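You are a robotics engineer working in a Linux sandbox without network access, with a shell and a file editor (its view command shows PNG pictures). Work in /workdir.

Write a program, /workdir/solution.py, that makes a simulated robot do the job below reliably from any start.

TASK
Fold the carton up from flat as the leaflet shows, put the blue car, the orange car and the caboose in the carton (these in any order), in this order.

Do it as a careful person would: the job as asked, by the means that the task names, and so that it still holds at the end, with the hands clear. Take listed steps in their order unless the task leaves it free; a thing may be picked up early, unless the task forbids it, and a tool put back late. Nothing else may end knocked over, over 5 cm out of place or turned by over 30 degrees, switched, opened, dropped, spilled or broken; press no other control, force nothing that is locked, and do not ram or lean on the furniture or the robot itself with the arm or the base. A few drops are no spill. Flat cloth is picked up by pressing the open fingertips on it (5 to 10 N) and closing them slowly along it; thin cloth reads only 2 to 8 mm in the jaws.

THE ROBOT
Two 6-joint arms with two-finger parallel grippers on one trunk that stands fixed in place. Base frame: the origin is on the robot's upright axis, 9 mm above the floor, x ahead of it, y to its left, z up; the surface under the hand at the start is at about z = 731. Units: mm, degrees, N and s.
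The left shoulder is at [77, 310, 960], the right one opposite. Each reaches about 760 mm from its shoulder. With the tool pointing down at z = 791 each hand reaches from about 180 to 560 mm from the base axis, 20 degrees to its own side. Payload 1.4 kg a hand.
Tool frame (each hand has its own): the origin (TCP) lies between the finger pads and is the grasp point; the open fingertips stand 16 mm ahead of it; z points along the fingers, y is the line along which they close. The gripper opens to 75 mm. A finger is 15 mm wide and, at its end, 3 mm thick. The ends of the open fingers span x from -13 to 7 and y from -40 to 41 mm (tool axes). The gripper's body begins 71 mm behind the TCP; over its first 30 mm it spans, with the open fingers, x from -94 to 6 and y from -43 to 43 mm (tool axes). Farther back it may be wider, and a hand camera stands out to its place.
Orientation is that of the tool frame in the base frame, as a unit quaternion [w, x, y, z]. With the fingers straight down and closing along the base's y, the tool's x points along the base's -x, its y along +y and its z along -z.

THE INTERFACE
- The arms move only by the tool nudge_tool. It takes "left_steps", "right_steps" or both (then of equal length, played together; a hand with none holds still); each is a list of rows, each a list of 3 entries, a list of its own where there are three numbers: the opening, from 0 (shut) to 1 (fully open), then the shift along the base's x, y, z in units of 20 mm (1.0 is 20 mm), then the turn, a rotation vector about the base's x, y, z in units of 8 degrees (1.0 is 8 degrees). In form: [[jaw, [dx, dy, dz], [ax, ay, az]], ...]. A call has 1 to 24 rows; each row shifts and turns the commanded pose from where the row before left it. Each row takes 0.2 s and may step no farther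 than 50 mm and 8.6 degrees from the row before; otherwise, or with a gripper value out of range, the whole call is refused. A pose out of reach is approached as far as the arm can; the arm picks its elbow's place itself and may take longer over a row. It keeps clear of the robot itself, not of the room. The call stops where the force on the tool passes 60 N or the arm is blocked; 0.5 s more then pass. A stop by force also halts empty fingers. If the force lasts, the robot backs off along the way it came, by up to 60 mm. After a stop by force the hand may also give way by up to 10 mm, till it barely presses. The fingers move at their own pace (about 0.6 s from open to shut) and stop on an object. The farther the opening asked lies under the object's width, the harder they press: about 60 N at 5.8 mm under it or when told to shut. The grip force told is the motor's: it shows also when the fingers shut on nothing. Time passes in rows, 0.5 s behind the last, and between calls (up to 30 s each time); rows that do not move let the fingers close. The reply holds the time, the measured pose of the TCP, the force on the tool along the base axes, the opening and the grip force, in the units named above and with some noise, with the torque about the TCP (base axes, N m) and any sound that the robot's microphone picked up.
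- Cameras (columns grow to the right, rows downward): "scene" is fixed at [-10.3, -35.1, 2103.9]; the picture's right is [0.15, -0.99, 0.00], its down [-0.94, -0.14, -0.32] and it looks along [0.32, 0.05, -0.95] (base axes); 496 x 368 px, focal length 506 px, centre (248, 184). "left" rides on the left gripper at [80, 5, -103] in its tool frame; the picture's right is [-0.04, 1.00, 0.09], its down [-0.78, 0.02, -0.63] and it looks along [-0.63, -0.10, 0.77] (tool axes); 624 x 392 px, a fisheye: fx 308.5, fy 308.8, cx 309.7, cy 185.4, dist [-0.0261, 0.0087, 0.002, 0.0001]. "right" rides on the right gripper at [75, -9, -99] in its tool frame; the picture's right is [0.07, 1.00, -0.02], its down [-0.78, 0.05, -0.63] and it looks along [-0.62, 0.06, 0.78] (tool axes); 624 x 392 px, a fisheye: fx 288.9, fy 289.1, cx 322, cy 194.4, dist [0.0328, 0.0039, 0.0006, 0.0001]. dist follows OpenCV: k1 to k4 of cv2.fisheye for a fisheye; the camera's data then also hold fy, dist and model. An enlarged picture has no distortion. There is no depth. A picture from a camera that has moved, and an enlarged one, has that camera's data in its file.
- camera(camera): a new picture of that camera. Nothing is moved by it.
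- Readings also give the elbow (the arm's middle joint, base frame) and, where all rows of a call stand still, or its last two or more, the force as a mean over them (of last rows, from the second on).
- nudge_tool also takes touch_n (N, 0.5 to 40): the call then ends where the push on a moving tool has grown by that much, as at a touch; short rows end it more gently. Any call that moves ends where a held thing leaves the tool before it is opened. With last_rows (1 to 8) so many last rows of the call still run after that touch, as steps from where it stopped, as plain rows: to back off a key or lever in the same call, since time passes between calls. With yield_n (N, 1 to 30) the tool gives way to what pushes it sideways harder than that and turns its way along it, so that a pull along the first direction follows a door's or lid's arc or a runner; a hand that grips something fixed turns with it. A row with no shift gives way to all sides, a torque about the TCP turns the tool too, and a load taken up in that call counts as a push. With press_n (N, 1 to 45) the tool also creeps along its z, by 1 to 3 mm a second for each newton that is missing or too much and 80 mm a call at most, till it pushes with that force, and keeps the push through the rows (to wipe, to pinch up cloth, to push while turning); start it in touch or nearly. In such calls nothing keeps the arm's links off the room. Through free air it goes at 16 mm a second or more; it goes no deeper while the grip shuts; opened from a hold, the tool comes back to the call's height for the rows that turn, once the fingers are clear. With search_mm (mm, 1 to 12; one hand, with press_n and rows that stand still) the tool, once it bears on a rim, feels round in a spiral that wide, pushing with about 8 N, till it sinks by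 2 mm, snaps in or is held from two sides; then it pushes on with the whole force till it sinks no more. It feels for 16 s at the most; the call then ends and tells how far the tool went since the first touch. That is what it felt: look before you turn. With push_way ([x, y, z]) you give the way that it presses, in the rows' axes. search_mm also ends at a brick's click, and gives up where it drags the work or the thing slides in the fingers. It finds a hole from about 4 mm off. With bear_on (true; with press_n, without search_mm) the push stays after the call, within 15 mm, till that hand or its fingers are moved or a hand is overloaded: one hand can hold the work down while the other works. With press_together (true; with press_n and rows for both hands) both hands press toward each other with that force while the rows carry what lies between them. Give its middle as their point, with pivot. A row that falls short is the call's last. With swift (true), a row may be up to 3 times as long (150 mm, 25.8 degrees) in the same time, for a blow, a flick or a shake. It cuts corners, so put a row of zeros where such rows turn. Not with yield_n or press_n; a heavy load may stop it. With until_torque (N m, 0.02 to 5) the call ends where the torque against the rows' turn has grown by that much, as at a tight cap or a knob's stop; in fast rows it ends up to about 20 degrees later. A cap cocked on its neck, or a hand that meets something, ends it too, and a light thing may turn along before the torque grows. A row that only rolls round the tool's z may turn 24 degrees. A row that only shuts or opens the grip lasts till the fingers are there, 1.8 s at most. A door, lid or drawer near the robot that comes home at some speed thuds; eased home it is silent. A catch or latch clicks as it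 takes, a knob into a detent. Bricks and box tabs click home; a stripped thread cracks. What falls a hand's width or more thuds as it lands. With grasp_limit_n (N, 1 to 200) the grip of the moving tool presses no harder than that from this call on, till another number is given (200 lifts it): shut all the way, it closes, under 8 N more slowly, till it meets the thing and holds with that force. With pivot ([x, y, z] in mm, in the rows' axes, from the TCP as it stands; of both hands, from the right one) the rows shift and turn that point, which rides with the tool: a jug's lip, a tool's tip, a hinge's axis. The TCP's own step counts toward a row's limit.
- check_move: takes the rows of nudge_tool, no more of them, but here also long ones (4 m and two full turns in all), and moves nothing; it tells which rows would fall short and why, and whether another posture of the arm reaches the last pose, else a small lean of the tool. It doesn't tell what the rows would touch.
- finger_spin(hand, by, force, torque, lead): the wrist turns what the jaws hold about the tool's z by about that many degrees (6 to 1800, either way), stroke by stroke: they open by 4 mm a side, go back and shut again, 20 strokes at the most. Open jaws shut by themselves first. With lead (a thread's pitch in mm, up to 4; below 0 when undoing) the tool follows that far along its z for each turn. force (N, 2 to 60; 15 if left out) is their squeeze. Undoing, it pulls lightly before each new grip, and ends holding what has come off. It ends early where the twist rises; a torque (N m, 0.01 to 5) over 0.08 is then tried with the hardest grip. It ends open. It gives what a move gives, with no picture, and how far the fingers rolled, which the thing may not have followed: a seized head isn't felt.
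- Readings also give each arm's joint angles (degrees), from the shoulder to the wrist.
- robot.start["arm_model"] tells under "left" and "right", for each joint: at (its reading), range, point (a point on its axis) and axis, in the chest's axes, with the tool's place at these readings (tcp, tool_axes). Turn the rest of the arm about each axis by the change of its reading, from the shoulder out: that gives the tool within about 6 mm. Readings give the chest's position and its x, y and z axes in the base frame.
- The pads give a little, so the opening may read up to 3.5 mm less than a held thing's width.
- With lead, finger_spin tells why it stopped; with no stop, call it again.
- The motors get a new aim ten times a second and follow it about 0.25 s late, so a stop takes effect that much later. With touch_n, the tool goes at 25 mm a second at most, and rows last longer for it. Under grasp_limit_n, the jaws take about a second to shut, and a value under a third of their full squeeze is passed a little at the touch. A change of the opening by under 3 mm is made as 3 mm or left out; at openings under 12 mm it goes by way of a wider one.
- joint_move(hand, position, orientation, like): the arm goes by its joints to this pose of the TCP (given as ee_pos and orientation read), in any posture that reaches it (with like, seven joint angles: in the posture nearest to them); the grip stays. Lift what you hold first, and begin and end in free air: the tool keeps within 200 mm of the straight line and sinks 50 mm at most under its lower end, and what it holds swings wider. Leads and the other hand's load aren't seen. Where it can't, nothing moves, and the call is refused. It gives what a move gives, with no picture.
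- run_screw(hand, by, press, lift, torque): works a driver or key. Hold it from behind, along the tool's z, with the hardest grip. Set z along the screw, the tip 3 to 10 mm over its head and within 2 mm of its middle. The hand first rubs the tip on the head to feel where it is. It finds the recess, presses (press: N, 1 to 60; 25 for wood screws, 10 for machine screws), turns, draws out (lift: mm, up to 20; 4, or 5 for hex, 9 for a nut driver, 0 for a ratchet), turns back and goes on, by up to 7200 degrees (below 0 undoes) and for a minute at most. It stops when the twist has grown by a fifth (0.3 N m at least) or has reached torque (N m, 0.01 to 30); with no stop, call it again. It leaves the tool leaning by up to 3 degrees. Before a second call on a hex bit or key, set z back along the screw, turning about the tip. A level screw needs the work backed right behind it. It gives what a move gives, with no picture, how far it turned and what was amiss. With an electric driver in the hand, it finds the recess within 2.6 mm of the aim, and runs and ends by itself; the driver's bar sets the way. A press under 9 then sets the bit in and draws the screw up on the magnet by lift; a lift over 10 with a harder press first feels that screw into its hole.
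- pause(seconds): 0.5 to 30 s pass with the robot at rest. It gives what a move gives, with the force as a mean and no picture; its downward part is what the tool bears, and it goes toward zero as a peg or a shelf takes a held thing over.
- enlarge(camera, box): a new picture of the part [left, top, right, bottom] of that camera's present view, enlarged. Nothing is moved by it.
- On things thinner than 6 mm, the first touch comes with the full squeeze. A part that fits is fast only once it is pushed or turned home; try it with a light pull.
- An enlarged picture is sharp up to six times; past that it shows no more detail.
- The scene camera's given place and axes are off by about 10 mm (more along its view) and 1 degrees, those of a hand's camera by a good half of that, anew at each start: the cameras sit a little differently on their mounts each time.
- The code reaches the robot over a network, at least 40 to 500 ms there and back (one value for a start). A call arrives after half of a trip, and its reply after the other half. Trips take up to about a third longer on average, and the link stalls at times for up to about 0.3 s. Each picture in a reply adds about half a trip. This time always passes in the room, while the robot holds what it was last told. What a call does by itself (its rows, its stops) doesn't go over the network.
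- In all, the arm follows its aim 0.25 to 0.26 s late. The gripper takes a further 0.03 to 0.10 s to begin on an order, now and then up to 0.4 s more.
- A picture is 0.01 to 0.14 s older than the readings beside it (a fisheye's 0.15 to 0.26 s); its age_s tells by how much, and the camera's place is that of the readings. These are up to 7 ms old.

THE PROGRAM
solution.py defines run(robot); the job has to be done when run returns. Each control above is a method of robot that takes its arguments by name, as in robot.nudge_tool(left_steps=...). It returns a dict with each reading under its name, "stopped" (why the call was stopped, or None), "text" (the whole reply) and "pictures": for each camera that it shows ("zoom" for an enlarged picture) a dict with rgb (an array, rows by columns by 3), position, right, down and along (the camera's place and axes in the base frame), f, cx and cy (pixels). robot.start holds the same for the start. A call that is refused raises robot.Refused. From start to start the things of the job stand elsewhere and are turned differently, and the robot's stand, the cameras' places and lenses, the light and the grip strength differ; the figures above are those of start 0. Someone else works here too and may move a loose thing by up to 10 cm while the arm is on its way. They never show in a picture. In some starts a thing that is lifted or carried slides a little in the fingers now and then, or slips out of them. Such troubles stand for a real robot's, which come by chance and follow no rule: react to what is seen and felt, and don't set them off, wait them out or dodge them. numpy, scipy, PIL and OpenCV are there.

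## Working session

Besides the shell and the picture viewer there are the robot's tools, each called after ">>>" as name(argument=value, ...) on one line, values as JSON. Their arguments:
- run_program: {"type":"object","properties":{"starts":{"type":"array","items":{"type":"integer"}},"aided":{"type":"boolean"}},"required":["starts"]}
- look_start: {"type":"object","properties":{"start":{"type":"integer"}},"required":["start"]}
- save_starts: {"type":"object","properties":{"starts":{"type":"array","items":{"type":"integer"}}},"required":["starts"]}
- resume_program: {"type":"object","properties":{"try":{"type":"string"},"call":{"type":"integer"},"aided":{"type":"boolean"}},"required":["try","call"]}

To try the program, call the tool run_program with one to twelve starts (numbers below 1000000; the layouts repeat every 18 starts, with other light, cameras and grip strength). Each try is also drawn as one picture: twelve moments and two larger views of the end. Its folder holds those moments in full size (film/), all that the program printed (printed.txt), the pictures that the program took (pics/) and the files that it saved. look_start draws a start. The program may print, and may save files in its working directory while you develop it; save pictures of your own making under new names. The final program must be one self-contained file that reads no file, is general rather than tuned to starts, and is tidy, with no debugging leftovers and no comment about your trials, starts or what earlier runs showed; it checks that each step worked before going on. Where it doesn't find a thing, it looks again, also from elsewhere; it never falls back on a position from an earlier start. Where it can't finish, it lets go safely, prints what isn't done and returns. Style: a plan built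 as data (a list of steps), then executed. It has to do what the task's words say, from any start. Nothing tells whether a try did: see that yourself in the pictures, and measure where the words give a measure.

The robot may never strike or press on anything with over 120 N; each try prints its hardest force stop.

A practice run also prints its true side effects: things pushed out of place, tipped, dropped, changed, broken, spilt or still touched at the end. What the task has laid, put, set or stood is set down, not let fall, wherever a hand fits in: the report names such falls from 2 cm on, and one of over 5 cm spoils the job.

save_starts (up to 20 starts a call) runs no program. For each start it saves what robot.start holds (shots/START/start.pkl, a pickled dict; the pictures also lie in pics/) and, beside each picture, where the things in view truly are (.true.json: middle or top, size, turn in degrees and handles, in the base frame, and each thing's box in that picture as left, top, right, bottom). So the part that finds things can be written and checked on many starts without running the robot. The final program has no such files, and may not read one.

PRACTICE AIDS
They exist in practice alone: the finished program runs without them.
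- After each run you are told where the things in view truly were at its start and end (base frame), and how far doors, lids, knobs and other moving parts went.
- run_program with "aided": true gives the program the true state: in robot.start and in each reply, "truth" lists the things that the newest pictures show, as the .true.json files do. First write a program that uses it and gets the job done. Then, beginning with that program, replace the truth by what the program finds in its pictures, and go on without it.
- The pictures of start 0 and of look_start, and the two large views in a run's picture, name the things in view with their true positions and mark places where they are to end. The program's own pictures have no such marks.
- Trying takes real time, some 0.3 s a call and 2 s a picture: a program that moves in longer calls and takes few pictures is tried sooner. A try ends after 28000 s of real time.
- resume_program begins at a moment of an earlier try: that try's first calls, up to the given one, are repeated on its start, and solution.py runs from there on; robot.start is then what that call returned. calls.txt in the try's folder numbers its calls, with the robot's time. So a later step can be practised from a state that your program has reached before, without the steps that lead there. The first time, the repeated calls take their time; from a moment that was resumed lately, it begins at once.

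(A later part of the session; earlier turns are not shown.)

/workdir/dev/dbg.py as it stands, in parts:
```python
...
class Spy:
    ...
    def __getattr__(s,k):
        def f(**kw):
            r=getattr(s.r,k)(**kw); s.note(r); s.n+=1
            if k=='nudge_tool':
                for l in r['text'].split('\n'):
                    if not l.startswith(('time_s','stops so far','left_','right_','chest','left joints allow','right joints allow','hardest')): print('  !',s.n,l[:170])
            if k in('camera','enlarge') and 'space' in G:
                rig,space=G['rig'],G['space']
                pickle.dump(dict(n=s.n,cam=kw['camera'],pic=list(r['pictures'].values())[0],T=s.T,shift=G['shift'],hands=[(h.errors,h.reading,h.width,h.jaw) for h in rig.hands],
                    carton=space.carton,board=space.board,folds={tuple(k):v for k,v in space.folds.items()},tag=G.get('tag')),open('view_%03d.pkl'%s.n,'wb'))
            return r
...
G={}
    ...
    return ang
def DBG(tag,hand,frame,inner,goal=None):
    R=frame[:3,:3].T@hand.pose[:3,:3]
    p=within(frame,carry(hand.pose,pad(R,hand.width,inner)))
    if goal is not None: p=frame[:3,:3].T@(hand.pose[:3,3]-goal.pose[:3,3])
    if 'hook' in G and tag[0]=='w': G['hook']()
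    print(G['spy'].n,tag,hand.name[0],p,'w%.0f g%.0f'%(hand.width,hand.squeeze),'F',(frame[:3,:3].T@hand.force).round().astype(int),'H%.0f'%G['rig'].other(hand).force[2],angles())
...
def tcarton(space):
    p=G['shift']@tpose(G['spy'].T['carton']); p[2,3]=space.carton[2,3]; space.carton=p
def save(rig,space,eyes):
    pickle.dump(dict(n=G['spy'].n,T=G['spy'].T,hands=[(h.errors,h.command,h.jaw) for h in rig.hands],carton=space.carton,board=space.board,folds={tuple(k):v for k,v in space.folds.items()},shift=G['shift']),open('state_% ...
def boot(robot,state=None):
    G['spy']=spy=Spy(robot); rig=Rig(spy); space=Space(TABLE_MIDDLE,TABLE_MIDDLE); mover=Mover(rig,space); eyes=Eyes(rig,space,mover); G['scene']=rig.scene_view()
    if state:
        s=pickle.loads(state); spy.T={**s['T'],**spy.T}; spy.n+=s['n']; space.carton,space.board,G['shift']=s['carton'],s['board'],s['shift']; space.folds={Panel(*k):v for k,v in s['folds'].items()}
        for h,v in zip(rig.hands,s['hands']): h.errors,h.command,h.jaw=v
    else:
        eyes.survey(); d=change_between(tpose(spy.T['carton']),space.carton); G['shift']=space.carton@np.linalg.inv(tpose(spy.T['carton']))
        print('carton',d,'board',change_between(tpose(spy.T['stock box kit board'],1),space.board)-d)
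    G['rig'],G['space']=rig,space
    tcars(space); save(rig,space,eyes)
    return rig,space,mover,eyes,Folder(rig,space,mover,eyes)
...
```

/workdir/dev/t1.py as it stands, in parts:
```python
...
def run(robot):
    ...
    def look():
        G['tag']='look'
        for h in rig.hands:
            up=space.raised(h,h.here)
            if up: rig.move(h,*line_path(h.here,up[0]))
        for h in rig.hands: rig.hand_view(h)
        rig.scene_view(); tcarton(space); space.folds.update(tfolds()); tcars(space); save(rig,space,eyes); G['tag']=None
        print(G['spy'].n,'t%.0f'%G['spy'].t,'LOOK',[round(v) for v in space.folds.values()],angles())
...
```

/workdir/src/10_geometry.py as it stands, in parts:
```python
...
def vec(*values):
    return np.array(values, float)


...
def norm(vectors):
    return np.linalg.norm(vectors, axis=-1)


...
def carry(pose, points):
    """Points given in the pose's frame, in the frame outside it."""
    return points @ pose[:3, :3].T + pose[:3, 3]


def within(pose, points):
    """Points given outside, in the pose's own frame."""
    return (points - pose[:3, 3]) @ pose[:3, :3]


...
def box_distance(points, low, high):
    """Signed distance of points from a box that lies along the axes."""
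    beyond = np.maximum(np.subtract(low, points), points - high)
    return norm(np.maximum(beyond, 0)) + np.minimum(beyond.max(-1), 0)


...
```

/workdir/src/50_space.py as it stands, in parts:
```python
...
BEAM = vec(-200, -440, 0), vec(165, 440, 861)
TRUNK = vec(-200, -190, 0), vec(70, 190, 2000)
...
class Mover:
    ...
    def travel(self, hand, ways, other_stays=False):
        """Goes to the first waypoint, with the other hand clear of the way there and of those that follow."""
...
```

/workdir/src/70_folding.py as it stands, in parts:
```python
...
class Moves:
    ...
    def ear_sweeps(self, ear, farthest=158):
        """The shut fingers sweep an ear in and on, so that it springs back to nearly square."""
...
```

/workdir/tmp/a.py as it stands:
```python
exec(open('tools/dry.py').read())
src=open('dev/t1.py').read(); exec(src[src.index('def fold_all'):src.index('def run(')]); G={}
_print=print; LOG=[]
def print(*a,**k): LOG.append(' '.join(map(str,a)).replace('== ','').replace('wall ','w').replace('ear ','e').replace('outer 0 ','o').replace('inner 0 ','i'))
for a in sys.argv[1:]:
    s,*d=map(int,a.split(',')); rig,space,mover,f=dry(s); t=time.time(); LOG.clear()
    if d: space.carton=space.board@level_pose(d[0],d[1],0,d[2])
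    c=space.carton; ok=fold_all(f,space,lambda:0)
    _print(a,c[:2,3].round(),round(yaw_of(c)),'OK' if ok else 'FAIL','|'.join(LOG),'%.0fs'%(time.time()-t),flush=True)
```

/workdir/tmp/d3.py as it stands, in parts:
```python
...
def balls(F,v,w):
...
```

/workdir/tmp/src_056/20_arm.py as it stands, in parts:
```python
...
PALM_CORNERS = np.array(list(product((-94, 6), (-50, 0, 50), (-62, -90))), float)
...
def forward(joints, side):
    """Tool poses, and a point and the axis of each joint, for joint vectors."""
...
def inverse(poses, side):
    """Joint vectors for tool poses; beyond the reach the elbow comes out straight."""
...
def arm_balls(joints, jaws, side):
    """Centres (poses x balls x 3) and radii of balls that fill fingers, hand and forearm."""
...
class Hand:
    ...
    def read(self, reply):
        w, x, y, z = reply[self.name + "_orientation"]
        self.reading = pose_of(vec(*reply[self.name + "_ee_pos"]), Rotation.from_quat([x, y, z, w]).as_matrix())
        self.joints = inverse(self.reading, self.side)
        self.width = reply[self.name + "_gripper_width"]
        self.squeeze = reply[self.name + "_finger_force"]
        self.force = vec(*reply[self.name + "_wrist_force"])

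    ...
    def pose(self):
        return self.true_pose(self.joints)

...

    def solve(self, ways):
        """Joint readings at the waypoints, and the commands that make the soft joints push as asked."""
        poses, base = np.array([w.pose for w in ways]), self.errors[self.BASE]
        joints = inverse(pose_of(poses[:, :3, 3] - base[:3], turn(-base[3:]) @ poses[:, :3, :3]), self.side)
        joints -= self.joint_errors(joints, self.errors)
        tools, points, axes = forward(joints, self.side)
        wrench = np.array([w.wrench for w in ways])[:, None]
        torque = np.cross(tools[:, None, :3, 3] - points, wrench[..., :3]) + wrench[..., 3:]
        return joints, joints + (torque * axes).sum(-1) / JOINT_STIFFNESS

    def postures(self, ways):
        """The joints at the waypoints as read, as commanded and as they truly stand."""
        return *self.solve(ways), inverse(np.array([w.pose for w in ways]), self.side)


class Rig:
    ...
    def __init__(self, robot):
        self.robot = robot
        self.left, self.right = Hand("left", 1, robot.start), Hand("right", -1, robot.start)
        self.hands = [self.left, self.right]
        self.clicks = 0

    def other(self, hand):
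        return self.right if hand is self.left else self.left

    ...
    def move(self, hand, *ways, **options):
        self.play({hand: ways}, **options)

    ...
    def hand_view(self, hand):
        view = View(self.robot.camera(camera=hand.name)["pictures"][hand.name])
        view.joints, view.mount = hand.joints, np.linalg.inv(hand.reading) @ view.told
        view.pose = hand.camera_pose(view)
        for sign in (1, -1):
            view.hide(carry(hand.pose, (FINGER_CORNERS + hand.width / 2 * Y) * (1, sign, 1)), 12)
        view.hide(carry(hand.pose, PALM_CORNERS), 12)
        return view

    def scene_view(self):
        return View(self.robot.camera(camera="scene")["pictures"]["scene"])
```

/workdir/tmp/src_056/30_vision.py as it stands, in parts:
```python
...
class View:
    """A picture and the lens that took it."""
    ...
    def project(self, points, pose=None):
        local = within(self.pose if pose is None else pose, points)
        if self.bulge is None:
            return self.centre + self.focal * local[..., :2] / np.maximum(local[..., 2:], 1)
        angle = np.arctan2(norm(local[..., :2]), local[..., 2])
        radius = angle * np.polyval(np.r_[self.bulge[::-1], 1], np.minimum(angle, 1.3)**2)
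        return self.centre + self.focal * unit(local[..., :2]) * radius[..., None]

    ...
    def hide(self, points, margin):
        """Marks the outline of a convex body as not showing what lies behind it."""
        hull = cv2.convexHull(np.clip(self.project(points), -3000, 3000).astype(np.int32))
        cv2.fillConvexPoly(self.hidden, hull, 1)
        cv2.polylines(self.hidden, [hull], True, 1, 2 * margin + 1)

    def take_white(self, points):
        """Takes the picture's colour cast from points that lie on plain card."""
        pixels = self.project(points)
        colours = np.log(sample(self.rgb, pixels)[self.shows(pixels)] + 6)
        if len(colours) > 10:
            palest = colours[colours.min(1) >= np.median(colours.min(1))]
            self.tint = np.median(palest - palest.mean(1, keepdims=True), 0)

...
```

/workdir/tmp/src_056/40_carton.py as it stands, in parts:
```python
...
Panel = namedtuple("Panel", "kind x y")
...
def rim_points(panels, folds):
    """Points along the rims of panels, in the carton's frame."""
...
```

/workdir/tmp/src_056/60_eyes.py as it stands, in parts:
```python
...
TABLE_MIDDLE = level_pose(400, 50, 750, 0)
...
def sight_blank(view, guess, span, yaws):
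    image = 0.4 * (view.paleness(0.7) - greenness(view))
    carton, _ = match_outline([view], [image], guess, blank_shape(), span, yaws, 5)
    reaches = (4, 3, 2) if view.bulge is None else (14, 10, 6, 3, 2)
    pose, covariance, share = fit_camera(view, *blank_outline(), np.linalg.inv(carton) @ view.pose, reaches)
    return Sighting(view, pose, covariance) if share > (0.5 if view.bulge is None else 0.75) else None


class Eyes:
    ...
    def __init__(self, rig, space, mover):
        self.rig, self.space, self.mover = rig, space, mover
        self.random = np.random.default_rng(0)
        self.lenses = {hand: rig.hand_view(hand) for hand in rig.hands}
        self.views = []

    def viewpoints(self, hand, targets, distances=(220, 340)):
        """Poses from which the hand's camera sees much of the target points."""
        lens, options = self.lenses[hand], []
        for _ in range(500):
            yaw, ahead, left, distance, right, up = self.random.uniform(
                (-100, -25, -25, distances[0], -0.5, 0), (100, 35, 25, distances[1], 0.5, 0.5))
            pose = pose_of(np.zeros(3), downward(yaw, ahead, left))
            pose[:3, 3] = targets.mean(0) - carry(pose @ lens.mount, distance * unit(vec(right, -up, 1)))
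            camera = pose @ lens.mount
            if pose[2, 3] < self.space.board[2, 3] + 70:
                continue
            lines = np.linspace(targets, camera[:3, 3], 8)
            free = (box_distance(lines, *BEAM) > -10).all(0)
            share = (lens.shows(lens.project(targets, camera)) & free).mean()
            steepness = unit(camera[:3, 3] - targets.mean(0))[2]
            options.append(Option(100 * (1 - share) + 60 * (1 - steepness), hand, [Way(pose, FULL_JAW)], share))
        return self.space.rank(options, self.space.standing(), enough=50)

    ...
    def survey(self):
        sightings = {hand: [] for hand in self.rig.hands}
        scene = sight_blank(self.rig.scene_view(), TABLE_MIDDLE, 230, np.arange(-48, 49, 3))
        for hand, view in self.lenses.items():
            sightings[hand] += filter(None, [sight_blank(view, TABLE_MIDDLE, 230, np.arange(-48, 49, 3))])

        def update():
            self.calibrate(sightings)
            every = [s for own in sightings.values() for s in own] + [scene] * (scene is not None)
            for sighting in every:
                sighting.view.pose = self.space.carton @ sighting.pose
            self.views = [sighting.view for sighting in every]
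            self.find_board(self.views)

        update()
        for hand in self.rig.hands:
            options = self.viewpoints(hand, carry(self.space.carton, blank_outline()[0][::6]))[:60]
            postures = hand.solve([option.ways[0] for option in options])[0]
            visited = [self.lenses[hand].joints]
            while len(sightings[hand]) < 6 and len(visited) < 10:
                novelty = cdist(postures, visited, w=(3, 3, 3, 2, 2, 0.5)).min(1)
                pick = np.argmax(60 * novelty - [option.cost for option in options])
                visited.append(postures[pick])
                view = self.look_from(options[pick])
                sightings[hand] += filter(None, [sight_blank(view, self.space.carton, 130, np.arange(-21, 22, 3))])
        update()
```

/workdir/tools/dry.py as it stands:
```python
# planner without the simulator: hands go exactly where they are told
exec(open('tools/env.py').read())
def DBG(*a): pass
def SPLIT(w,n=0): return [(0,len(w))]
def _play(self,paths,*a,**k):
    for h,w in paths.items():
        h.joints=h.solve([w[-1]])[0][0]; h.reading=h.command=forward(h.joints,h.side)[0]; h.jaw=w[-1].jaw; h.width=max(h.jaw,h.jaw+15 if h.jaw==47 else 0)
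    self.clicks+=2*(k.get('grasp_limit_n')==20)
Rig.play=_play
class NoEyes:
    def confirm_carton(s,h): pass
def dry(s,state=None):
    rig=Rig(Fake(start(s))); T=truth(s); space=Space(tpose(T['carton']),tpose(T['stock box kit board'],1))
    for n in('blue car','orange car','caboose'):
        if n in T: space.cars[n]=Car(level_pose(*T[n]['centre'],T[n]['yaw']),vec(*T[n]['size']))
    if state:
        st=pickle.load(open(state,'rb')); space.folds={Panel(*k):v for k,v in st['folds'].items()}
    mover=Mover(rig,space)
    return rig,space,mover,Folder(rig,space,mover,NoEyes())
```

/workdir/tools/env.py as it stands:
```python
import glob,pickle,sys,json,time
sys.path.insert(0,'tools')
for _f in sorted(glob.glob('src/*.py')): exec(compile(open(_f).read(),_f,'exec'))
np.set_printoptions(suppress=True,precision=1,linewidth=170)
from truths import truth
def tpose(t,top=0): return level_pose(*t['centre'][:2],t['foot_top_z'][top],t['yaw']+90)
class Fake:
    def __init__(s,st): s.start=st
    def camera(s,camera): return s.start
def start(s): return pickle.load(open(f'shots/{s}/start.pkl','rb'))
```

View /workdir/tmp/m.png

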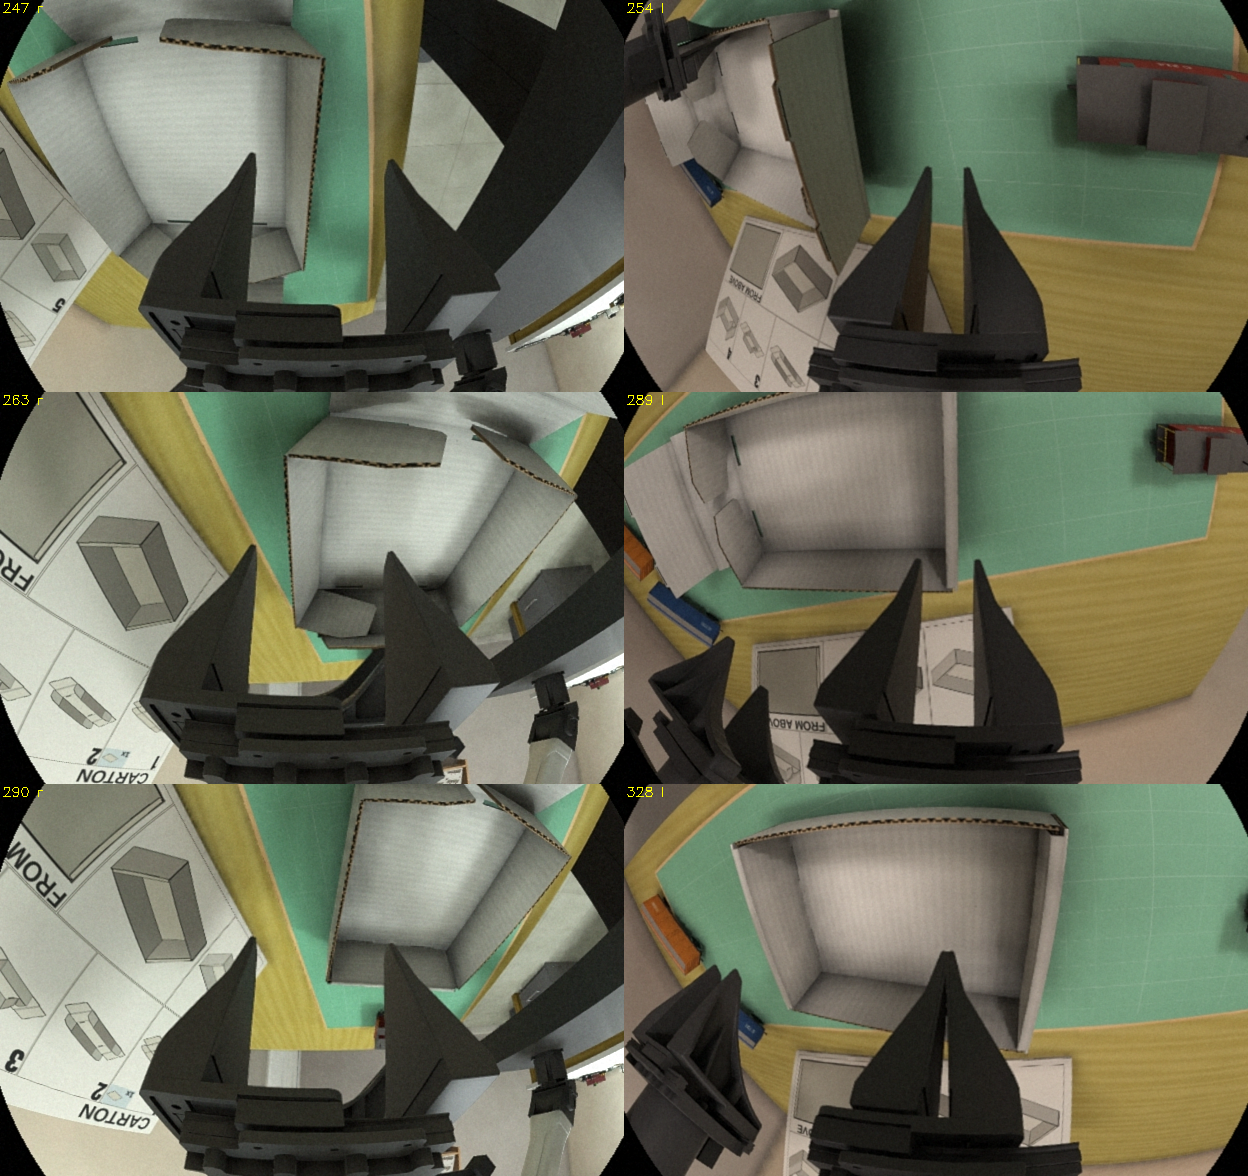

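```bash
cd /workdir && cat tmp/fa.txt; python3 - <<'E'
p='src/30_vision.py'; s=open(p).read()
s=s.replace('''    def take_white(self''','''    def hide_balls(self, centres, radii):
        local = within(self.pose, centres)
        ahead = local[:, 2] > 0.3 * norm(local)
        for centre, radius in zip(centres[ahead], radii[ahead]):
            self.hide(centre + 0.9 * radius * vec(*product((-1, 1), repeat=3)), 2)

    def take_white(self''')
open(p,'w').write(s)
p='src/20_arm.py'; s=open(p).read()
s=s.replace('''        view.hide(carry(hand.pose, PALM_CORNERS), 12)
        return view

    def scene_view(self):
        return View(self.robot.camera(camera="scene")["pictures"]["scene"])
''','''        view.hide(carry(hand.pose, PALM_CORNERS), 12)
        view.hide_balls(*self.other(hand).balls())
        return view

    def scene_view(self, box=None):
        """The fixed camera's picture, or a part of it enlarged."""
        if box is None:
            view = View(self.robot.camera(camera="scene")["pictures"]["scene"])
        else:
            view = View(self.robot.enlarge(camera="scene", box=box)["pictures"]["zoom"])
        view.pose = self.scene_correction @ view.told
        for hand in self.hands:
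            view.hide_balls(*hand.balls())
        return view
''')
s=s.replace("        self.clicks = 0\n","        self.clicks = 0\n        self.scene_correction = np.eye(4)\n")
s=s.replace('''    def solve(self, ways):''','''    def balls(self):
        """Balls that fill the whole arm as it stands."""
        joints = inverse(self.pose, self.side)
        centres, radii = arm_balls(joints[None], [self.width], self.side)
        upper_arm = np.linspace(*forward(joints, self.side)[1][1:3], 5)
        return np.vstack([centres[0], upper_arm]), np.r_[radii, [45] * 5]

    def solve(self, ways):''')
open(p,'w').write(s)
p='src/60_eyes.py'; s=open(p).read()
s=s.replace('''        self.views = []

    def viewpoints(self, hand, targets, distances=(220, 340)):
        """Poses from which the hand's camera sees much of the target points."""
''','''        self.scene = rig.scene_view()
        self.views = []

    def viewpoints(self, hand, targets, distances=(220, 340), aside=-np.inf):
        """Poses, at least so far to the hand's own side, from which its camera sees much of the target points."""
''')
s=s.replace("if pose[2, 3] < self.space.board[2, 3] + 70:","if pose[2, 3] < self.space.board[2, 3] + 70 or hand.side * (pose[1, 3] - targets[:, 1].mean()) < aside:")
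s=s.replace("(-100, -25, -25, distances[0], -0.5, 0), (100, 35, 25, distances[1], 0.5, 0.5))","(-100, -25, -25, distances[0], -0.6, -0.1), (100, 35, 25, distances[1], 0.6, 0.5))")
s=s.replace("for _ in range(500):","for _ in range(500 if aside < 0 else 2500):")
s=s.replace("sight_blank(self.rig.scene_view(), TABLE_MIDDLE","sight_blank(self.scene, TABLE_MIDDLE")
s=s.rstrip()+'''
        if scene:
            self.rig.scene_correction = self.scene.pose @ np.linalg.inv(self.scene.told)
        if close := sight_blank(self.step_back()[-1], self.space.carton, 50, np.arange(-3, 4, 1.5)):
            self.rig.scene_correction = self.space.carton @ close.pose @ np.linalg.inv(close.view.told)
            self.scene.pose = self.rig.scene_correction @ self.scene.told
        print('scene', bool(scene), bool(close))

    def scene_close_up(self, points):
        pixels = self.scene.project(points)
        return self.rig.scene_view(np.clip([pixels.min(0) - 25, pixels.max(0) + 25], 0, self.scene.size).ravel().tolist())

    def step_back(self):
        """Each hand goes to its own side of the carton; gives what the three cameras then see."""
        space = self.space
        targets = carry(space.carton, rim_points(space.folds, space.folds)[::4])
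        for hand in self.rig.hands:
            options = self.viewpoints(hand, targets, (270, 360), 140)[:40]
            moves = norm(hand.solve([option.ways[0] for option in options])[0] - hand.joints)
            self.mover.travel(hand, options[np.argmin(8 * moves + list(map(cost_of, options)))].ways)
        self.rig.move(hand, hand.goal, hand.goal)
        return [*map(self.rig.hand_view, self.rig.hands), self.scene_close_up(targets)]


'''
s=s.replace("reaches = (4, 3, 2) if view.bulge is None else (14, 10, 6, 3, 2)","reaches = (4, 3, 2) if view.bulge is None and view.focal[0] < 800 else (14, 10, 6, 3, 2)")
open(p,'w').write(s)
p='dev/t1.py'; s=open(p).read()
i=s.index("        for h in rig.hands:\n            up="); j=s.index("tcarton(space); space.folds.update")
s=s[:i]+"        eyes.step_back(); "+s[j:]
open(p,'w').write(s)
p='dev/dbg.py'; s=open(p).read()
s=s.replace("tag=G.get('tag'))","tag=G.get('tag'),scene=rig.scene_correction)").replace("shift=G['shift']),open('state","shift=G['shift'],scene=rig.scene_correction),open('state")
s=s.replace("G['scene']=rig.scene_view()","G['scene']=eyes.scene").replace("        for h,v in zip(rig.hands,s['hands'])","        rig.scene_correction=s.get('scene',np.eye(4))\n        for h,v in zip(rig.hands,s['hands'])")
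s=s.replace("def DBG(","_P=print\ndef print(*a): open('log.txt','a').write(' '.join(map(str,a))+'\\n')\ndef DBG(",1)
open(p,'w').write(s)
E
./build.sh dev/dbg.py dev/t1.py; python3 -c "import solution"
```

```text
2 [350. 186.] 19 OK w1 0 20|w-1 0 30|MOVED [412.  57.] 0 -5|e-1 1 14|e-1 -1 15|e1 -1 23|e1 1 inf|MOVED [393.  72.] 0 18|o1 0|o-1 inf|MOVED [368. 107.] -6 23|i1 0|i-1 10 84s
```

>>> run_program(starts=[10,8,2], aided=true)

```text
start 10: the program ran to its end; ended at 717 s after 344 calls; force stops 0; side effects: none; picture: runs/057_start10/film.png
truly, at the start (base frame, mm): carton middle [409.0, 99.0, 746.0], turned -94.0 degrees; blue car middle [412.0, -186.0, 769.0], turned 160.0 degrees; carton inside top [413.0, 99.0, 748.0], turned -94.0 degrees; orange car middle [411.0, -261.0, 770.0], turned -20.0 degrees; caboose middle [518.0, 419.0, 772.0], turned 112.0 degrees; carton front wall middle [297.0, 108.0, 746.0], turned to 0.0 degrees (shut 90.0, open 0.0); carton right front ear middle [288.0, -36.0, 746.0], turned to 0.0 degrees (shut 90.0, open 0.0); carton left front ear middle [309.0, 252.0, 746.0], turned to 0.0 degrees (shut 90.0, open 0.0); stock box kit board middle [405.0, 97.0, 740.0], turned -91.0 degrees; carton left outer wall middle [419.0, 241.0, 746.0], turned to 0.0 degrees (shut 90.0, open 0.0); carton right wall top middle [396.0, -75.0, 746.0], turned to 0.0 degrees (shut 90.0, open 0.0); carton right outer wall middle [398.0, -42.0, 746.0], turned to 0.0 degrees (shut 90.0, open 0.0); carton right inner wall middle [393.0, -109.0, 746.0], turned to 0.0 degrees (shut 90.0, open 0.0); carton left wall top middle [422.0, 274.0, 746.0], turned to 0.0 degrees (shut 90.0, open 0.0); carton left inner wall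 middle [424.0, 308.0, 746.0], turned to 0.0 degrees (shut 90.0, open 0.0); carton back wall middle [521.0, 91.0, 746.0], turned to 0.0 degrees (shut 90.0, open 0.0)
truly, at the end (base frame, mm): carton middle [377.0, 152.0, 746.0], turned -93.0 degrees; blue car middle [412.0, -186.0, 769.0], turned 160.0 degrees; carton inside top [381.0, 152.0, 748.0], turned -93.0 degrees; orange car middle [411.0, -261.0, 770.0], turned -20.0 degrees; caboose middle [518.0, 419.0, 772.0], turned 112.0 degrees; carton right back ear middle [436.0, 37.0, 790.0], turned to 81.9 degrees (shut 90.0, open 0.0); carton right front ear middle [318.0, 34.0, 783.0], turned to 69.8 degrees (shut 90.0, open 0.0); carton left inner wall middle [385.0, 333.0, 808.0], turned to 0.1 degrees (shut 90.0, open 0.0); carton right inner wall middle [368.0, -51.0, 765.0], turned to 2.9 degrees (shut 90.0, open 0.0); carton left front ear middle [330.0, 265.0, 783.0], turned to 85.6 degrees (shut 90.0, open 0.0); carton right wall top middle [369.0, -23.0, 748.0], turned to 27.5 degrees (shut 90.0, open 0.0); carton right outer wall middle [371.0, 11.0, 747.0], turned to 0.4 degrees (shut 90.0, open 0.0); carton left wall top middle [384.0, 318.0, 778.0], turned to 36.7 degrees (shut 90.0, open 0.0); carton left outer wall middle [383.0, 290.0, 761.0], turned to 27.9 degrees (shut 90.0, open 0.0); carton left back ear middle [446.0, 262.0, 790.0], turned to 81.6 degrees (shut 90.0, open 0.0); stock box kit board middle [406.0, 97.0, 740.0], turned -91.0 degrees
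truly, parts that move: carton front wall turns from 90 (shut) to 0 (open) degrees: 0 at the start, 0 to 146.4 on the way, 77 at the end; carton right front ear turns from 90 (shut) to 0 (open) degrees: 0 at the start, -26.1 to 146.2 on the way, 69.8 at the end; carton left front ear turns from 90 (shut) to 0 (open) degrees: 0 at the start, -26.1 to 153.1 on the way, 85.6 at the end; carton left outer wall turns from 90 (shut) to 0 (open) degrees: 0 at the start, 0 to 60.8 on the way, 27.9 at the end; carton right wall top turns from 90 (shut) to 0 (open) degrees: 0 at the start, 0 to 97.5 on the way, 27.5 at the end; carton right outer wall turns from 90 (shut) to 0 (open) degrees: 0 at the start, -11 to 7.4 on the way, 0.4 at the end; carton right inner wall turns from 90 (shut) to 0 (open) degrees: 0 at the start, 0 to 17.4 on the way, 2.9 at the end; carton left wall top turns from 90 (shut) to 0 (open) degrees: 0 at the start, 0 to 59.4 on the way, 36.7 at the end

start 8: the program crashed; ended at 409 s after 198 calls; force stops 0; side effects: the hand isn't clear of stock box; picture: runs/057_start8/film.png
truly, at the start (base frame, mm): carton middle [468.0, 16.0, 741.0], turned -111.0 degrees; blue car middle [434.0, -283.0, 764.0], turned -21.0 degrees; carton inside top [472.0, 15.0, 743.0], turned -111.0 degrees; orange car middle [401.0, -400.0, 762.0], turned -61.0 degrees; caboose middle [490.0, 347.0, 766.0], turned -65.0 degrees; carton right inner wall middle [392.0, -178.0, 741.0], turned to 0.0 degrees (shut 90.0, open 0.0); carton front wall middle [364.0, 57.0, 741.0], turned to -0.0 degrees (shut 90.0, open 0.0); carton right wall top middle [404.0, -147.0, 741.0], turned to 0.0 degrees (shut 90.0, open 0.0); orange car first wheelset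 middle [373.0, -348.0, 747.0], turned to -0.0 degrees (shut 0.0, open 360.0); carton left front ear middle [418.0, 191.0, 741.0], turned to 0.0 degrees (shut 90.0, open 0.0); carton right outer wall middle [416.0, -116.0, 741.0], turned to -0.0 degrees (shut 90.0, open 0.0); carton right front ear middle [312.0, -78.0, 741.0], turned to 0.0 degrees (shut 90.0, open 0.0); carton right back ear middle [518.0, -159.0, 741.0], turned to -0.0 degrees (shut 90.0, open 0.0); stock box kit board middle [464.0, 19.0, 735.0], turned -102.0 degrees; carton left outer wall middle [520.0, 148.0, 741.0], turned to -0.0 degrees (shut 90.0, open 0.0); carton left wall top middle [532.0, 179.0, 741.0], turned to 0.0 degrees (shut 90.0, open 0.0)
truly, at the end (base frame, mm): carton middle [423.0, 22.0, 741.0], turned -90.0 degrees; blue car middle [434.0, -283.0, 764.0], turned -21.0 degrees; carton inside top [427.0, 22.0, 743.0], turned -90.0 degrees; caboose middle [489.0, 347.0, 766.0], turned -65.0 degrees; carton front wall middle [334.0, 23.0, 771.0], turned to 76.1 degrees (shut 90.0, open 0.0); carton left front ear middle [371.0, 133.0, 779.0], turned to 85.7 degrees (shut 90.0, open 0.0); carton right front ear middle [369.0, -90.0, 779.0], turned to 81.1 degrees (shut 90.0, open 0.0); stock box kit board middle [464.0, 19.0, 735.0], turned -102.0 degrees; carton left outer wall middle [424.0, 164.0, 742.0], turned to 0.3 degrees (shut 90.0, open 0.0); carton right outer wall middle [422.0, -119.0, 741.0], turned to 0.0 degrees (shut 90.0, open 0.0); carton back wall middle [519.0, 22.0, 768.0], turned to 61.4 degrees (shut 90.0, open 0.0); carton right back ear middle [486.0, -93.0, 785.0], turned to 78.2 degrees (shut 90.0, open 0.0); carton left wall top middle [424.0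, 198.0, 742.0], turned to -0.0 degrees (shut 90.0, open 0.0); carton right wall top middle [422.0, -153.0, 741.0], turned to -0.0 degrees (shut 90.0, open 0.0); carton right inner wall middle [422.0, -186.0, 741.0], turned to 0.0 degrees (shut 90.0, open 0.0); carton left inner wall middle [424.0, 231.0, 742.0], turned to -0.0 degrees (shut 90.0, open 0.0)
truly, parts that move: carton right inner wall turns from 90 (shut) to 0 (open) degrees: 0 at the start, 0 to 0 on the way, 0 at the end; carton front wall turns from 90 (shut) to 0 (open) degrees: -0 at the start, -0 to 144.4 on the way, 76.1 at the end; carton right wall top turns from 90 (shut) to 0 (open) degrees: 0 at the start, 0 to 0 on the way, -0 at the end; orange car first wheelset turns from 0 (shut) to 360 (open) degrees: -0 at the start, -0 to -0 on the way, -0 at the end; carton left front ear turns from 90 (shut) to 0 (open) degrees: 0 at the start, -19.8 to 151.7 on the way, 85.7 at the end; carton right outer wall turns from 90 (shut) to 0 (open) degrees: -0 at the start, -0 to -0 on the way, 0 at the end; carton right front ear turns from 90 (shut) to 0 (open) degrees: 0 at the start, -19.8 to 147.3 on the way, 81.1 at the end; carton right back ear turns from 90 (shut) to 0 (open) degrees: -0 at the start, -10.6 to 145.6 on the way, 78.2 at the end
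Traceback (most recent call last):
  File "solution.py", line 1496, in run
    fold_all(f,space,look)
    ~~~~~~~~^^^^^^^^^^^^^^
  File "solution.py", line 1487, in fold_all
    look()
    ~~~~^^
  File "solution.py", line 1494, in look
    eyes.step_back(); tcarton(space); space.folds.update(tfolds()); tcars(space); save(rig,space,eyes); G['tag']=None
    ~~~~~~~~~~~~~~^^
  File "solution.py", line 909, in step_back
    self.mover.travel(hand, options[np.argmin(8 * moves + list(map(cost_of, options)))].ways)
    ~~~~~~~~~~~~~~~~~^^^^^^^^^^^^^^^^^^^^^^^^^^^^^^^^^^^^^^^^^^^^^^^^^^^^^^^^^^^^^^^^^^^^^^^^
  File "solution.py", line 778, in travel
    raise Trouble("the %s hand can't get out of the way" % other.name)
<run_path>.Trouble: the right hand can't get out of the way

start 2: the program crashed; ended at 35 s after 19 calls; force stops 0; side effects: none; picture: runs/057_start2/film.png
truly, at the start (base frame, mm): carton middle [350.0, 186.0, 746.0], turned -71.0 degrees; blue car middle [420.0, -76.0, 769.0], turned -148.0 degrees; carton inside top [353.0, 188.0, 748.0], turned -71.0 degrees; orange car middle [550.0, -147.0, 770.0], turned -179.0 degrees; caboose middle [273.0, 508.0, 772.0], turned 123.0 degrees; carton left outer wall middle [304.0, 321.0, 746.0], turned to 0.0 degrees (shut 90.0, open 0.0); carton left wall top middle [293.0, 353.0, 746.0], turned to 0.0 degrees (shut 90.0, open 0.0); carton left inner wall middle [283.0, 384.0, 746.0], turned to 0.0 degrees (shut 90.0, open 0.0); carton left back ear middle [408.0, 359.0, 746.0], turned to 0.0 degrees (shut 90.0, open 0.0); stock box kit board middle [347.0, 184.0, 740.0], turned -75.0 degrees; carton left front ear middle [198.0, 288.0, 746.0], turned to 0.0 degrees (shut 90.0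, open 0.0); carton back wall middle [456.0, 223.0, 746.0], turned to 0.0 degrees (shut 90.0, open 0.0); carton front wall middle [243.0, 150.0, 746.0], turned to 0.0 degrees (shut 90.0, open 0.0); caboose first wheelset middle [301.0, 464.0, 751.0], turned to -0.0 degrees (shut 0.0, open 360.0); carton right outer wall middle [395.0, 52.0, 746.0], turned to 0.0 degrees (shut 90.0, open 0.0); stock box leaflet middle [632.0, 258.0, 869.0], turned -80.0 degrees
truly, at the end (base frame, mm): carton middle [350.0, 186.0, 746.0], turned -71.0 degrees; blue car middle [420.0, -76.0, 769.0], turned -148.0 degrees; carton inside top [353.0, 188.0, 748.0], turned -71.0 degrees; orange car middle [550.0, -147.0, 770.0], turned -179.0 degrees; caboose middle [273.0, 508.0, 772.0], turned 123.0 degrees; carton left inner wall middle [283.0, 384.0, 746.0], turned to 0.0 degrees (shut 90.0, open 0.0); carton left wall top middle [293.0, 353.0, 746.0], turned to 0.0 degrees (shut 90.0, open 0.0); carton left outer wall middle [304.0, 321.0, 746.0], turned to 0.0 degrees (shut 90.0, open 0.0); caboose first wheelset middle [301.0, 464.0, 751.0], turned to -0.0 degrees (shut 0.0, open 360.0); carton left back ear middle [408.0, 359.0, 746.0], turned to 0.0 degrees (shut 90.0, open 0.0); carton left front ear middle [198.0, 288.0, 746.0], turned to 0.0 degrees (shut 90.0, open 0.0); caboose fourth wheelset middle [245.0, 551.0, 751.0], turned to -0.0 degrees (shut 0.0, open 360.0); stock box kit board middle [347.0, 184.0, 740.0], turned -75.0 degrees; carton back wall middle [456.0, 223.0, 746.0], turned to 0.0 degrees (shut 90.0, open 0.0); carton front wall middle [243.0, 150.0, 746.0], turned to 0.0 degrees (shut 90.0, open 0.0); stock box leaflet middle [632.0, 258.0, 869.0],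 turned -80.0 degrees
truly, parts that move: carton left outer wall turns from 90 (shut) to 0 (open) degrees: 0 at the start, 0 to 0 on the way, 0 at the end; carton left wall top turns from 90 (shut) to 0 (open) degrees: 0 at the start, 0 to 0 on the way, 0 at the end; carton left inner wall turns from 90 (shut) to 0 (open) degrees: 0 at the start, 0 to 0 on the way, 0 at the end; carton left back ear turns from 90 (shut) to 0 (open) degrees: 0 at the start, 0 to 0 on the way, 0 at the end; carton left front ear turns from 90 (shut) to 0 (open) degrees: 0 at the start, 0 to 0 on the way, 0 at the end; carton back wall turns from 90 (shut) to 0 (open) degrees: 0 at the start, 0 to 0 on the way, 0 at the end; carton front wall turns from 90 (shut) to 0 (open) degrees: 0 at the start, 0 to 0 on the way, 0 at the end; caboose first wheelset turns from 0 (shut) to 360 (open) degrees: -0 at the start, -0 to -0 on the way, -0 at the end
Traceback (most recent call last):
  File "solution.py", line 1491, in run
    rig,space,mover,eyes,f=boot(robot,globals().get("STATE"))
                           ~~~~^^^^^^^^^^^^^^^^^^^^^^^^^^^^^^
  File "solution.py", line 1461, in boot
    eyes.survey(); d=change_between(tpose(spy.T['carton']),space.carton); G['shift']=space.carton@np.linalg.inv(tpose(spy.T['carton']))
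    ~~~~~~~~~~~^^
  File "solution.py", line 888, in survey
    view = self.look_from(options[pick])
  File "solution.py", line 828, in look_from
    self.mover.travel(option.hand, option.ways)
    ~~~~~~~~~~~~~~~~~^^^^^^^^^^^^^^^^^^^^^^^^^^
  File "solution.py", line 781, in travel
    raise Trouble("no free way for the %s hand" % hand.name)
<run_path>.Trouble: no free way for the right hand
```

```bash
cd /workdir
cat tmp/fa.txt | cut -c1-330; grep -vE "LOOK|->" runs/057_start10/log.txt | cut -c1-110 | sed 's/  */ /g' | awk '/outer/{f=1} f||!/hold|w17|w21|rel/'
```

```text
2 [350. 186.] 19 OK w1 0 20|w-1 0 30|MOVED [412.  57.] 0 -5|e-1 1 14|e-1 -1 15|e1 -1 23|e1 1 inf|MOVED [393.  72.] 0 18|o1 0|o-1 inf|MOVED [368. 107.] -6 23|i1 0|i-1 10 84s
4 [268. 178.] 31 OK w1 0 47|w-1 0 57|MOVED [377.  80.] 18 -12|e-1 -1 14|e-1 1 25|e1 -1 31|e1 1 inf|MOVED [325.  49.] 0 16|o1 5|o-1 inf|MOVED [310. 133.] 0 7|i-1 0|i1 11 104s
6 [317.  74.] -3 OK w1 0 34|w-1 0 inf|MOVED [378.  91.] 0 5|e1 1 11|e-1 -1 13|e-1 1 14|e1 -1 inf|MOVED [332.  73.] -12 23|o1 0|o-1 4|i-1 0|i1 0 85s
9 [319. 146.] -1 OK w1 0 21|w-1 0 inf|MOVED [378. 183.] 0 9|e-1 1 11|e-1 -1 15|e1 -1 40|MOVED [349. 123.] 6 21|e1 1 14|o1 0|o-1 inf|MOVED [378. 183.] 0 11|i-1 inf|MOVED [364. 143.] 6 13|i1 0 97s
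1 [413. 116.] 13 OK w-1 0 10|w1 0 16|e-1 -1 13|e1 1 14|e-1 1 15|e1 -1 19|o1 0|o-1 10|i1 0|i-1 5 58s
5 [340. 102.] 12 OK w1 0 21|w-1 0 41|MOVED [390.  89.] 0 -3|e-1 -1 13|e-1 1 13|e1 -1 19|e1 1 inf|MOVED [398.  50.] 18 17|o1 0|o-1 2|i-1 0|i1 0 71s
17 [388. 150.] 14 OK w-1 0 10|w1 0 8|e-1 -1 13|e1 1 14|e-1 1 16|e1 -1 19|o-1 37|MOVED [400. 170.] 0 14|o1 2|i1 0|i-1 5 60s
15 [479. -78.] -3 OK w-1 0 10|w1 0 57|MOVED [432. -10.] -6 11|e1 -1 14|e-1 1 14|e-1 -1 15|e1 1 15|o-1 0|o1 0|i1 0|i-1 0 47s
11 [429. -65.] -25 OK w-1 0 6|w1 0 17|e1 -1 14|e-1 1 14|e-1 -1 15|e1 1 22|o-1 22|o1 inf|MOVED [410. -74.] 0 -8|i-1 5|i1 0 54s
scene True True
carton [ 0.1 4.3 -2.9 0. 0. -0. ] board [ 3.3 -5.5 0. 0. 0. 0. ]
== wall -1 0 12
50 close l [-144.4 93.9 -3.4] w60 g13 F [ 1 -1 24] H-1 c=(409, 99, 746, -94)
51 tilt l [-128. 92.8 29.6] w58 g7 F [-2 -1 39] H-2 fw=36
60 close l [-144.9 92.4 -1.1] w58 g13 F [-1 -1 25] H-1 
61 tilt l [-126.7 91.8 31. ] w57 g7 F [-1 -1 36] H-2 fw=49
77 w16 l [ 2.7 -0.8 3.8] w34 g0 F [-7 -1 15] H26 fw=146 lfe=-26 rfe=-26 c=(422, 95, 746, -97)
== wall 1 0 68
91 grip l [1.1 0.1 0.8] w2 g31 F [-1 -2 3] H-2 fw=90
92 haul l [-0.8 1.7 -4. ] w2 g32 F [ 1 -4 4] H-2 c=(392, 133, 746, -91)
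MOVED [394. 136.] 0 3
105 close l [-135.7 1.5 -11.3] w66 g12 F [-7 1 33] H1 
106 tilt l [-120.2 -0. 23.9] w64 g10 F [-3 0 39] H1 bw=40
116 close l [-135.6 4.6 -5.1] w60 g11 F [-4 1 31] H1 c=(383, 134, 746, -91)
117 tilt l [-119.3 4.3 24.7] w58 g7 F [-7 -1 31] H1 bw=53
132 w16 l [ 5.3 2.1 -0.3] w35 g1 F [ 6 4 14] H41 bw=144 lbe=-18 rbe=-18
== ear 1 1 13
155 w12 l [ 4.6 -0.4 -0.9] w0 g38 F [-7 2 2] H31 bw=67 lbe=150 c=(371, 142, 746, -92)
== ear -1 1 14
176 w12 l [-6.2 0.4 -1.6] w0 g28 F [ 5 2 -2] H33 fw=63 lfe=153 rfe=-7
== ear 1 -1 15
195 w12 r [5.6 4. 2.2] w0 g39 F [-8 -7 2] H28 bw=63 rbe=153
== ear -1 -1 17
 ! 211 right hand out of reach, approached as far as the arm can: row 15 (row 15: the arm would meet the robo
TROUBLE a pose was out of reach
== ear -1 -1 17
 ! 225 right hand out of reach, approached as far as the arm can: row 13 (row 13: the arm would meet the robo
TROUBLE a pose was out of reach
== ear -1 -1 17
 ! 238 right hand out of reach, approached as far as the arm can: row 8 (row 8: the arm would meet the robot'
TROUBLE a pose was out of reach
== ear -1 -1 17
257 w12 r [-5.5 -1.5 3.1] w0 g16 F [-3 -6 3] H30 fw=60 rfe=146
== outer 0 1 2
272 hold r [ 4.8 -2.9 -0.3] w5 g1 F [-1 0 22] H-2 fw=84 c=(383, 149, 746, -92)
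278 hoist r [-87.4 -63.3 41. ] w2 g31 F [ 1 1 -4] H-2 fw=77 c=(375, 148, 764, -92)
279 under l [-3.5 -2.7 2.8] w75 g1 F [ 6 5 -3] H-4 fw=78 low=1 c=(373, 143, 765, -92)
280 down r [-90.9 -66.7 2.5] w6 g1 F [ 0 0 22] H-3 fw=85 liw=2 low=4 lwt=2 c=(376, 140, 746, -92)
281 w7 l [-1.7 3. 0.4] w52 g1 F [ 1 3 -1] H23 fw=84 liw=12 low=30 lwt=12 c=(377, 139, 746, -92)
282 w14 l [-1.4 1.2 2.4] w3 g34 F [1 0 0] H21 liw=4 low=61 lwt=5
283 w21 l [-0.7 0. -0.5] w3 g33 F [ 1 -1 0] H23 low=36 lwt=59
284 w27 l [ 3. -0.4 -0.1] w29 g0 F [ 2 -1 -3] H23 lfe=86 liw=0 low=30 lwt=37
== outer 0 -1 13
298 hold l [ 0.2 -3.1 -0.1] w5 g0 F [ 2 0 14] H-1 fw=86 c=(378, 139, 746, -92)
304 hoist l [-78.2 75.1 44.3] w2 g30 F [ 0 -2 -4] H-3 fw=75 c=(377, 139, 767, -92)
305 under r [-1.9 3.7 3.2] w75 g1 F [-5 -5 2] H-3 fw=77 row=1 c=(374, 145, 768, -92)
306 down l [-82.3 74.4 2.7] w5 g0 F [-1 1 13] H2 fw=86 low=29 riw=2 row=3 rwt=2 c=(376, 149, 746, -92)
307 w7 r [ 0.7 -5.1 1.2] w53 g2 F [-5 -8 2] H15 fw=87 riw=17 row=7 rwt=38 c=(377, 151, 746, -92)
308 w14 r [-0.6 -7. 0.3] w9 g32 F [ 3 -3 5] H17 fw=86 riw=10 row=0 rwt=98
309 w21 r [ 0.1 -0.9 13.1] w2 g30 F [ 4 4 18] H11 fw=87 riw=16 rwt=83
311 w27 r [ 1.5 2.4 -1.8] w30 g0 F [ 1 1 -3] H13 riw=5 rwt=50 c=(375, 153, 746, -92)
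== outer 0 -1 2
324 hold l [ 1. -3.7 -0.5] w4 g0 F [ 0 -1 17] H2 fw=86
330 hoist l [-77.7 74.4 45.1] w2 g32 F [ 0 -1 -5] H-0 fw=77 riw=3 row=-4 rwt=34 c=(377, 150, 769, -92)
331 under r [-3.2 -0.5 3.6] w75 g0 F [-5 -7 4] H-4 fw=84 rfe=83 riw=2 row=-11 rwt=12 c=(375, 159, 777, -93)
332 down l [-81.6 71.8 2.5] w5 g0 F [ 0 2 18] H2 fw=86 low=28 rfe=82 riw=3 row=0 rwt=28 c=(376, 153, 746, 
333 w7 r [0.8 4.8 0.5] w54 g0 F [ 6 2 -2] H15 
334 w14 r [1.1 1.7 0.7] w0 g39 F [-6 -3 1] H18 
335 w21 r [-0.4 -2.5 -1.7] w0 g40 F [ 8 9 -1] H14 
337 w27 r [ 1.3 0.2 -3.2] w30 g0 F [ 0 1 -3] H15 rfe=70
```

```bash
cd /workdir && tail -6 runs/057_start8/log.txt | cut -c1-120; grep -B2 -A1 hoist runs/057_start10/log.txt | grep -E "\->"
```

```text
190 t389 LOOK [59, 61, 86, -1, 81, 78, 0, 0, 0, 0] 
== ear 1 1 29
196 grip l [ 5.7 -1.2  2.4] w2 g30 F [ 2 -1  3] H-2 fw=88 c=(466, 18, 741, -114)
197 haul l [ 1.9 -0.2 -2.1] w2 g31 F [0 1 3] H-3 fw=89 c=(423, 22, 742, -90)
  ! 198 left hand out of reach, approached as far as the arm can: row 2 (row 2: the arm would meet the other arm; short 
TROUBLE a pose was out of reach
```

```bash
cd /workdir && grep -B3 "out of reach" runs/057_start10/log.txt | cut -c1-200; cat > tmp/b.py <<'E'
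exec(open('tools/dry.py').read())
rig,space,mover,f=dry(10); s=pickle.load(open(sorted(glob.glob('runs/057_start10/state_20*'))[0],'rb'))
space.carton,space.board=s['carton'],s['board']; space.folds={Panel(*k):v for k,v in s['folds'].items()}
for h,v in zip(rig.hands,s['hands']): h.errors,h.command,h.jaw=v; h.reading=h.command; h.joints=inverse(h.command,h.side)
w,h=f.moves.ear_sweeps(Panel('ear',-1,-1)); print(w.hand.errors.round(1))
for P in w.hand.postures(w.ways):
    c,r=arm_balls(P,[0]*len(P),-1); g=box_distance(c,*BEAM)-r; print(g.min(1).round(),g.argmin(1)); g=box_distance(c,*TRUNK)-r; print(g.min(1).round(),g.argmin(1))
print(np.degrees(P[:3]).round(), c[1,-9:].round())
E
sed -i '1a import glob' tools/dry.py; python3 tmp/b.py
```

```text
203 t450 LOOK [60, 60, 86, 82, -6, 83, 0, 0, 0, 0] 
== ear -1 -1 17
210 hold l [-5.4  2.9 -4.9] w0 g29 F [ 0  0 31] H-3 
  ! 211 right hand out of reach, approached as far as the arm can: row 15 (row 15: the arm would meet the robot's body; short by 22.0 mm and 0.0 degrees)
TROUBLE a pose was out of reach
217 t472 LOOK [60, 60, 86, 82, -6, 83, 0, 0, 0, 0] c=(372, 143, 746, -92)
== ear -1 -1 17
224 hold l [-4.1  2.1 -3. ] w0 g35 F [ 2 -1 31] H-0 rbe=82 c=(373, 145, 746, -92)
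  ! 225 right hand out of reach, approached as far as the arm can: row 13 (row 13: the arm would meet the robot's body; short by 16.0 mm and 0.0 degrees)
TROUBLE a pose was out of reach
231 t494 LOOK [60, 60, 86, 82, -6, 82, 0, 0, 0, 0] c=(373, 146, 746, -92)
== ear -1 -1 17
237 hold l [-0.7 -0.  -2.4] w0 g24 F [ 2  0 27] H-2 lfe=85 c=(373, 147, 746, -92)
  ! 238 right hand out of reach, approached as far as the arm can: row 8 (row 8: the arm would meet the robot's body; short by 17.0 mm and 0.0 degrees)
TROUBLE a pose was out of reach
[-0.6  0.5  0.4 -0.9 -2.7  4.5  7.7 -2.2 -7.  -1.1 -0.4 -0.6  1.4 -2.6  0.9 -0.3 -0.6 -0.1  3. ]
[ 15.  11.  17.  40.  61.  76.  89.  96. 100. 100.  95.  87.  75.  98.  98.  82.  93.] [19 19 24 24 24 24 24 24 24 24 24 24 24 24 24 24 19]
[ 9. 16. 24. 29. 33. 36. 39. 41. 42. 42. 41. 39. 37. 42. 41. 38. 26.] [33 33 33 33 33 33 33 33 33 33 33 33 33 33 33 33 33]
[ 15.  11.  17.  41.  62.  78.  91.  99. 103. 101.  95.  86.  73.  98.  98.  82.  93.] [19 19 24 24 24 24 24 24 24 24 24 24 24 24 24 24 19]
[ 9. 16. 24. 29. 33. 36. 39. 41. 42. 42. 41. 39. 37. 42. 41. 38. 26.] [33 33 33 33 33 33 33 33 33 33 33 33 33 33 33 33 33]
[ 19.  15.  30.  52.  71.  84.  96. 103. 106. 105. 100.  92.  82. 104. 104.  90.  96.] [19 19 19 19 19 19 19 19 19 19 19 19 19 19 19 19 19]
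[11. 18. 26. 31. 35. 38. 41. 42. 43. 43. 42. 41. 39. 43. 43. 39. 28.] [33 33 33 33 33 33 33 33 33 33 33 33 33 33 33 33 33]
[[ 47.  12. 142.   7. -15. 112.]
 [ 47.  23. 144.  -6. -15. 112.]
 [ 45.  25. 142.  -4. -16. 110.]] [[ 190.   -8.  893.]
 [ 205.  -33.  878.]
 [ 277.  -66.  940.]
 [ 220. -128.  978.]
 [ 204. -144. 1023.]
 [ 189. -161. 1068.]
 [ 174. -177. 1113.]
 [ 158. -194. 1158.]
 [ 143. -210. 1203.]]
```

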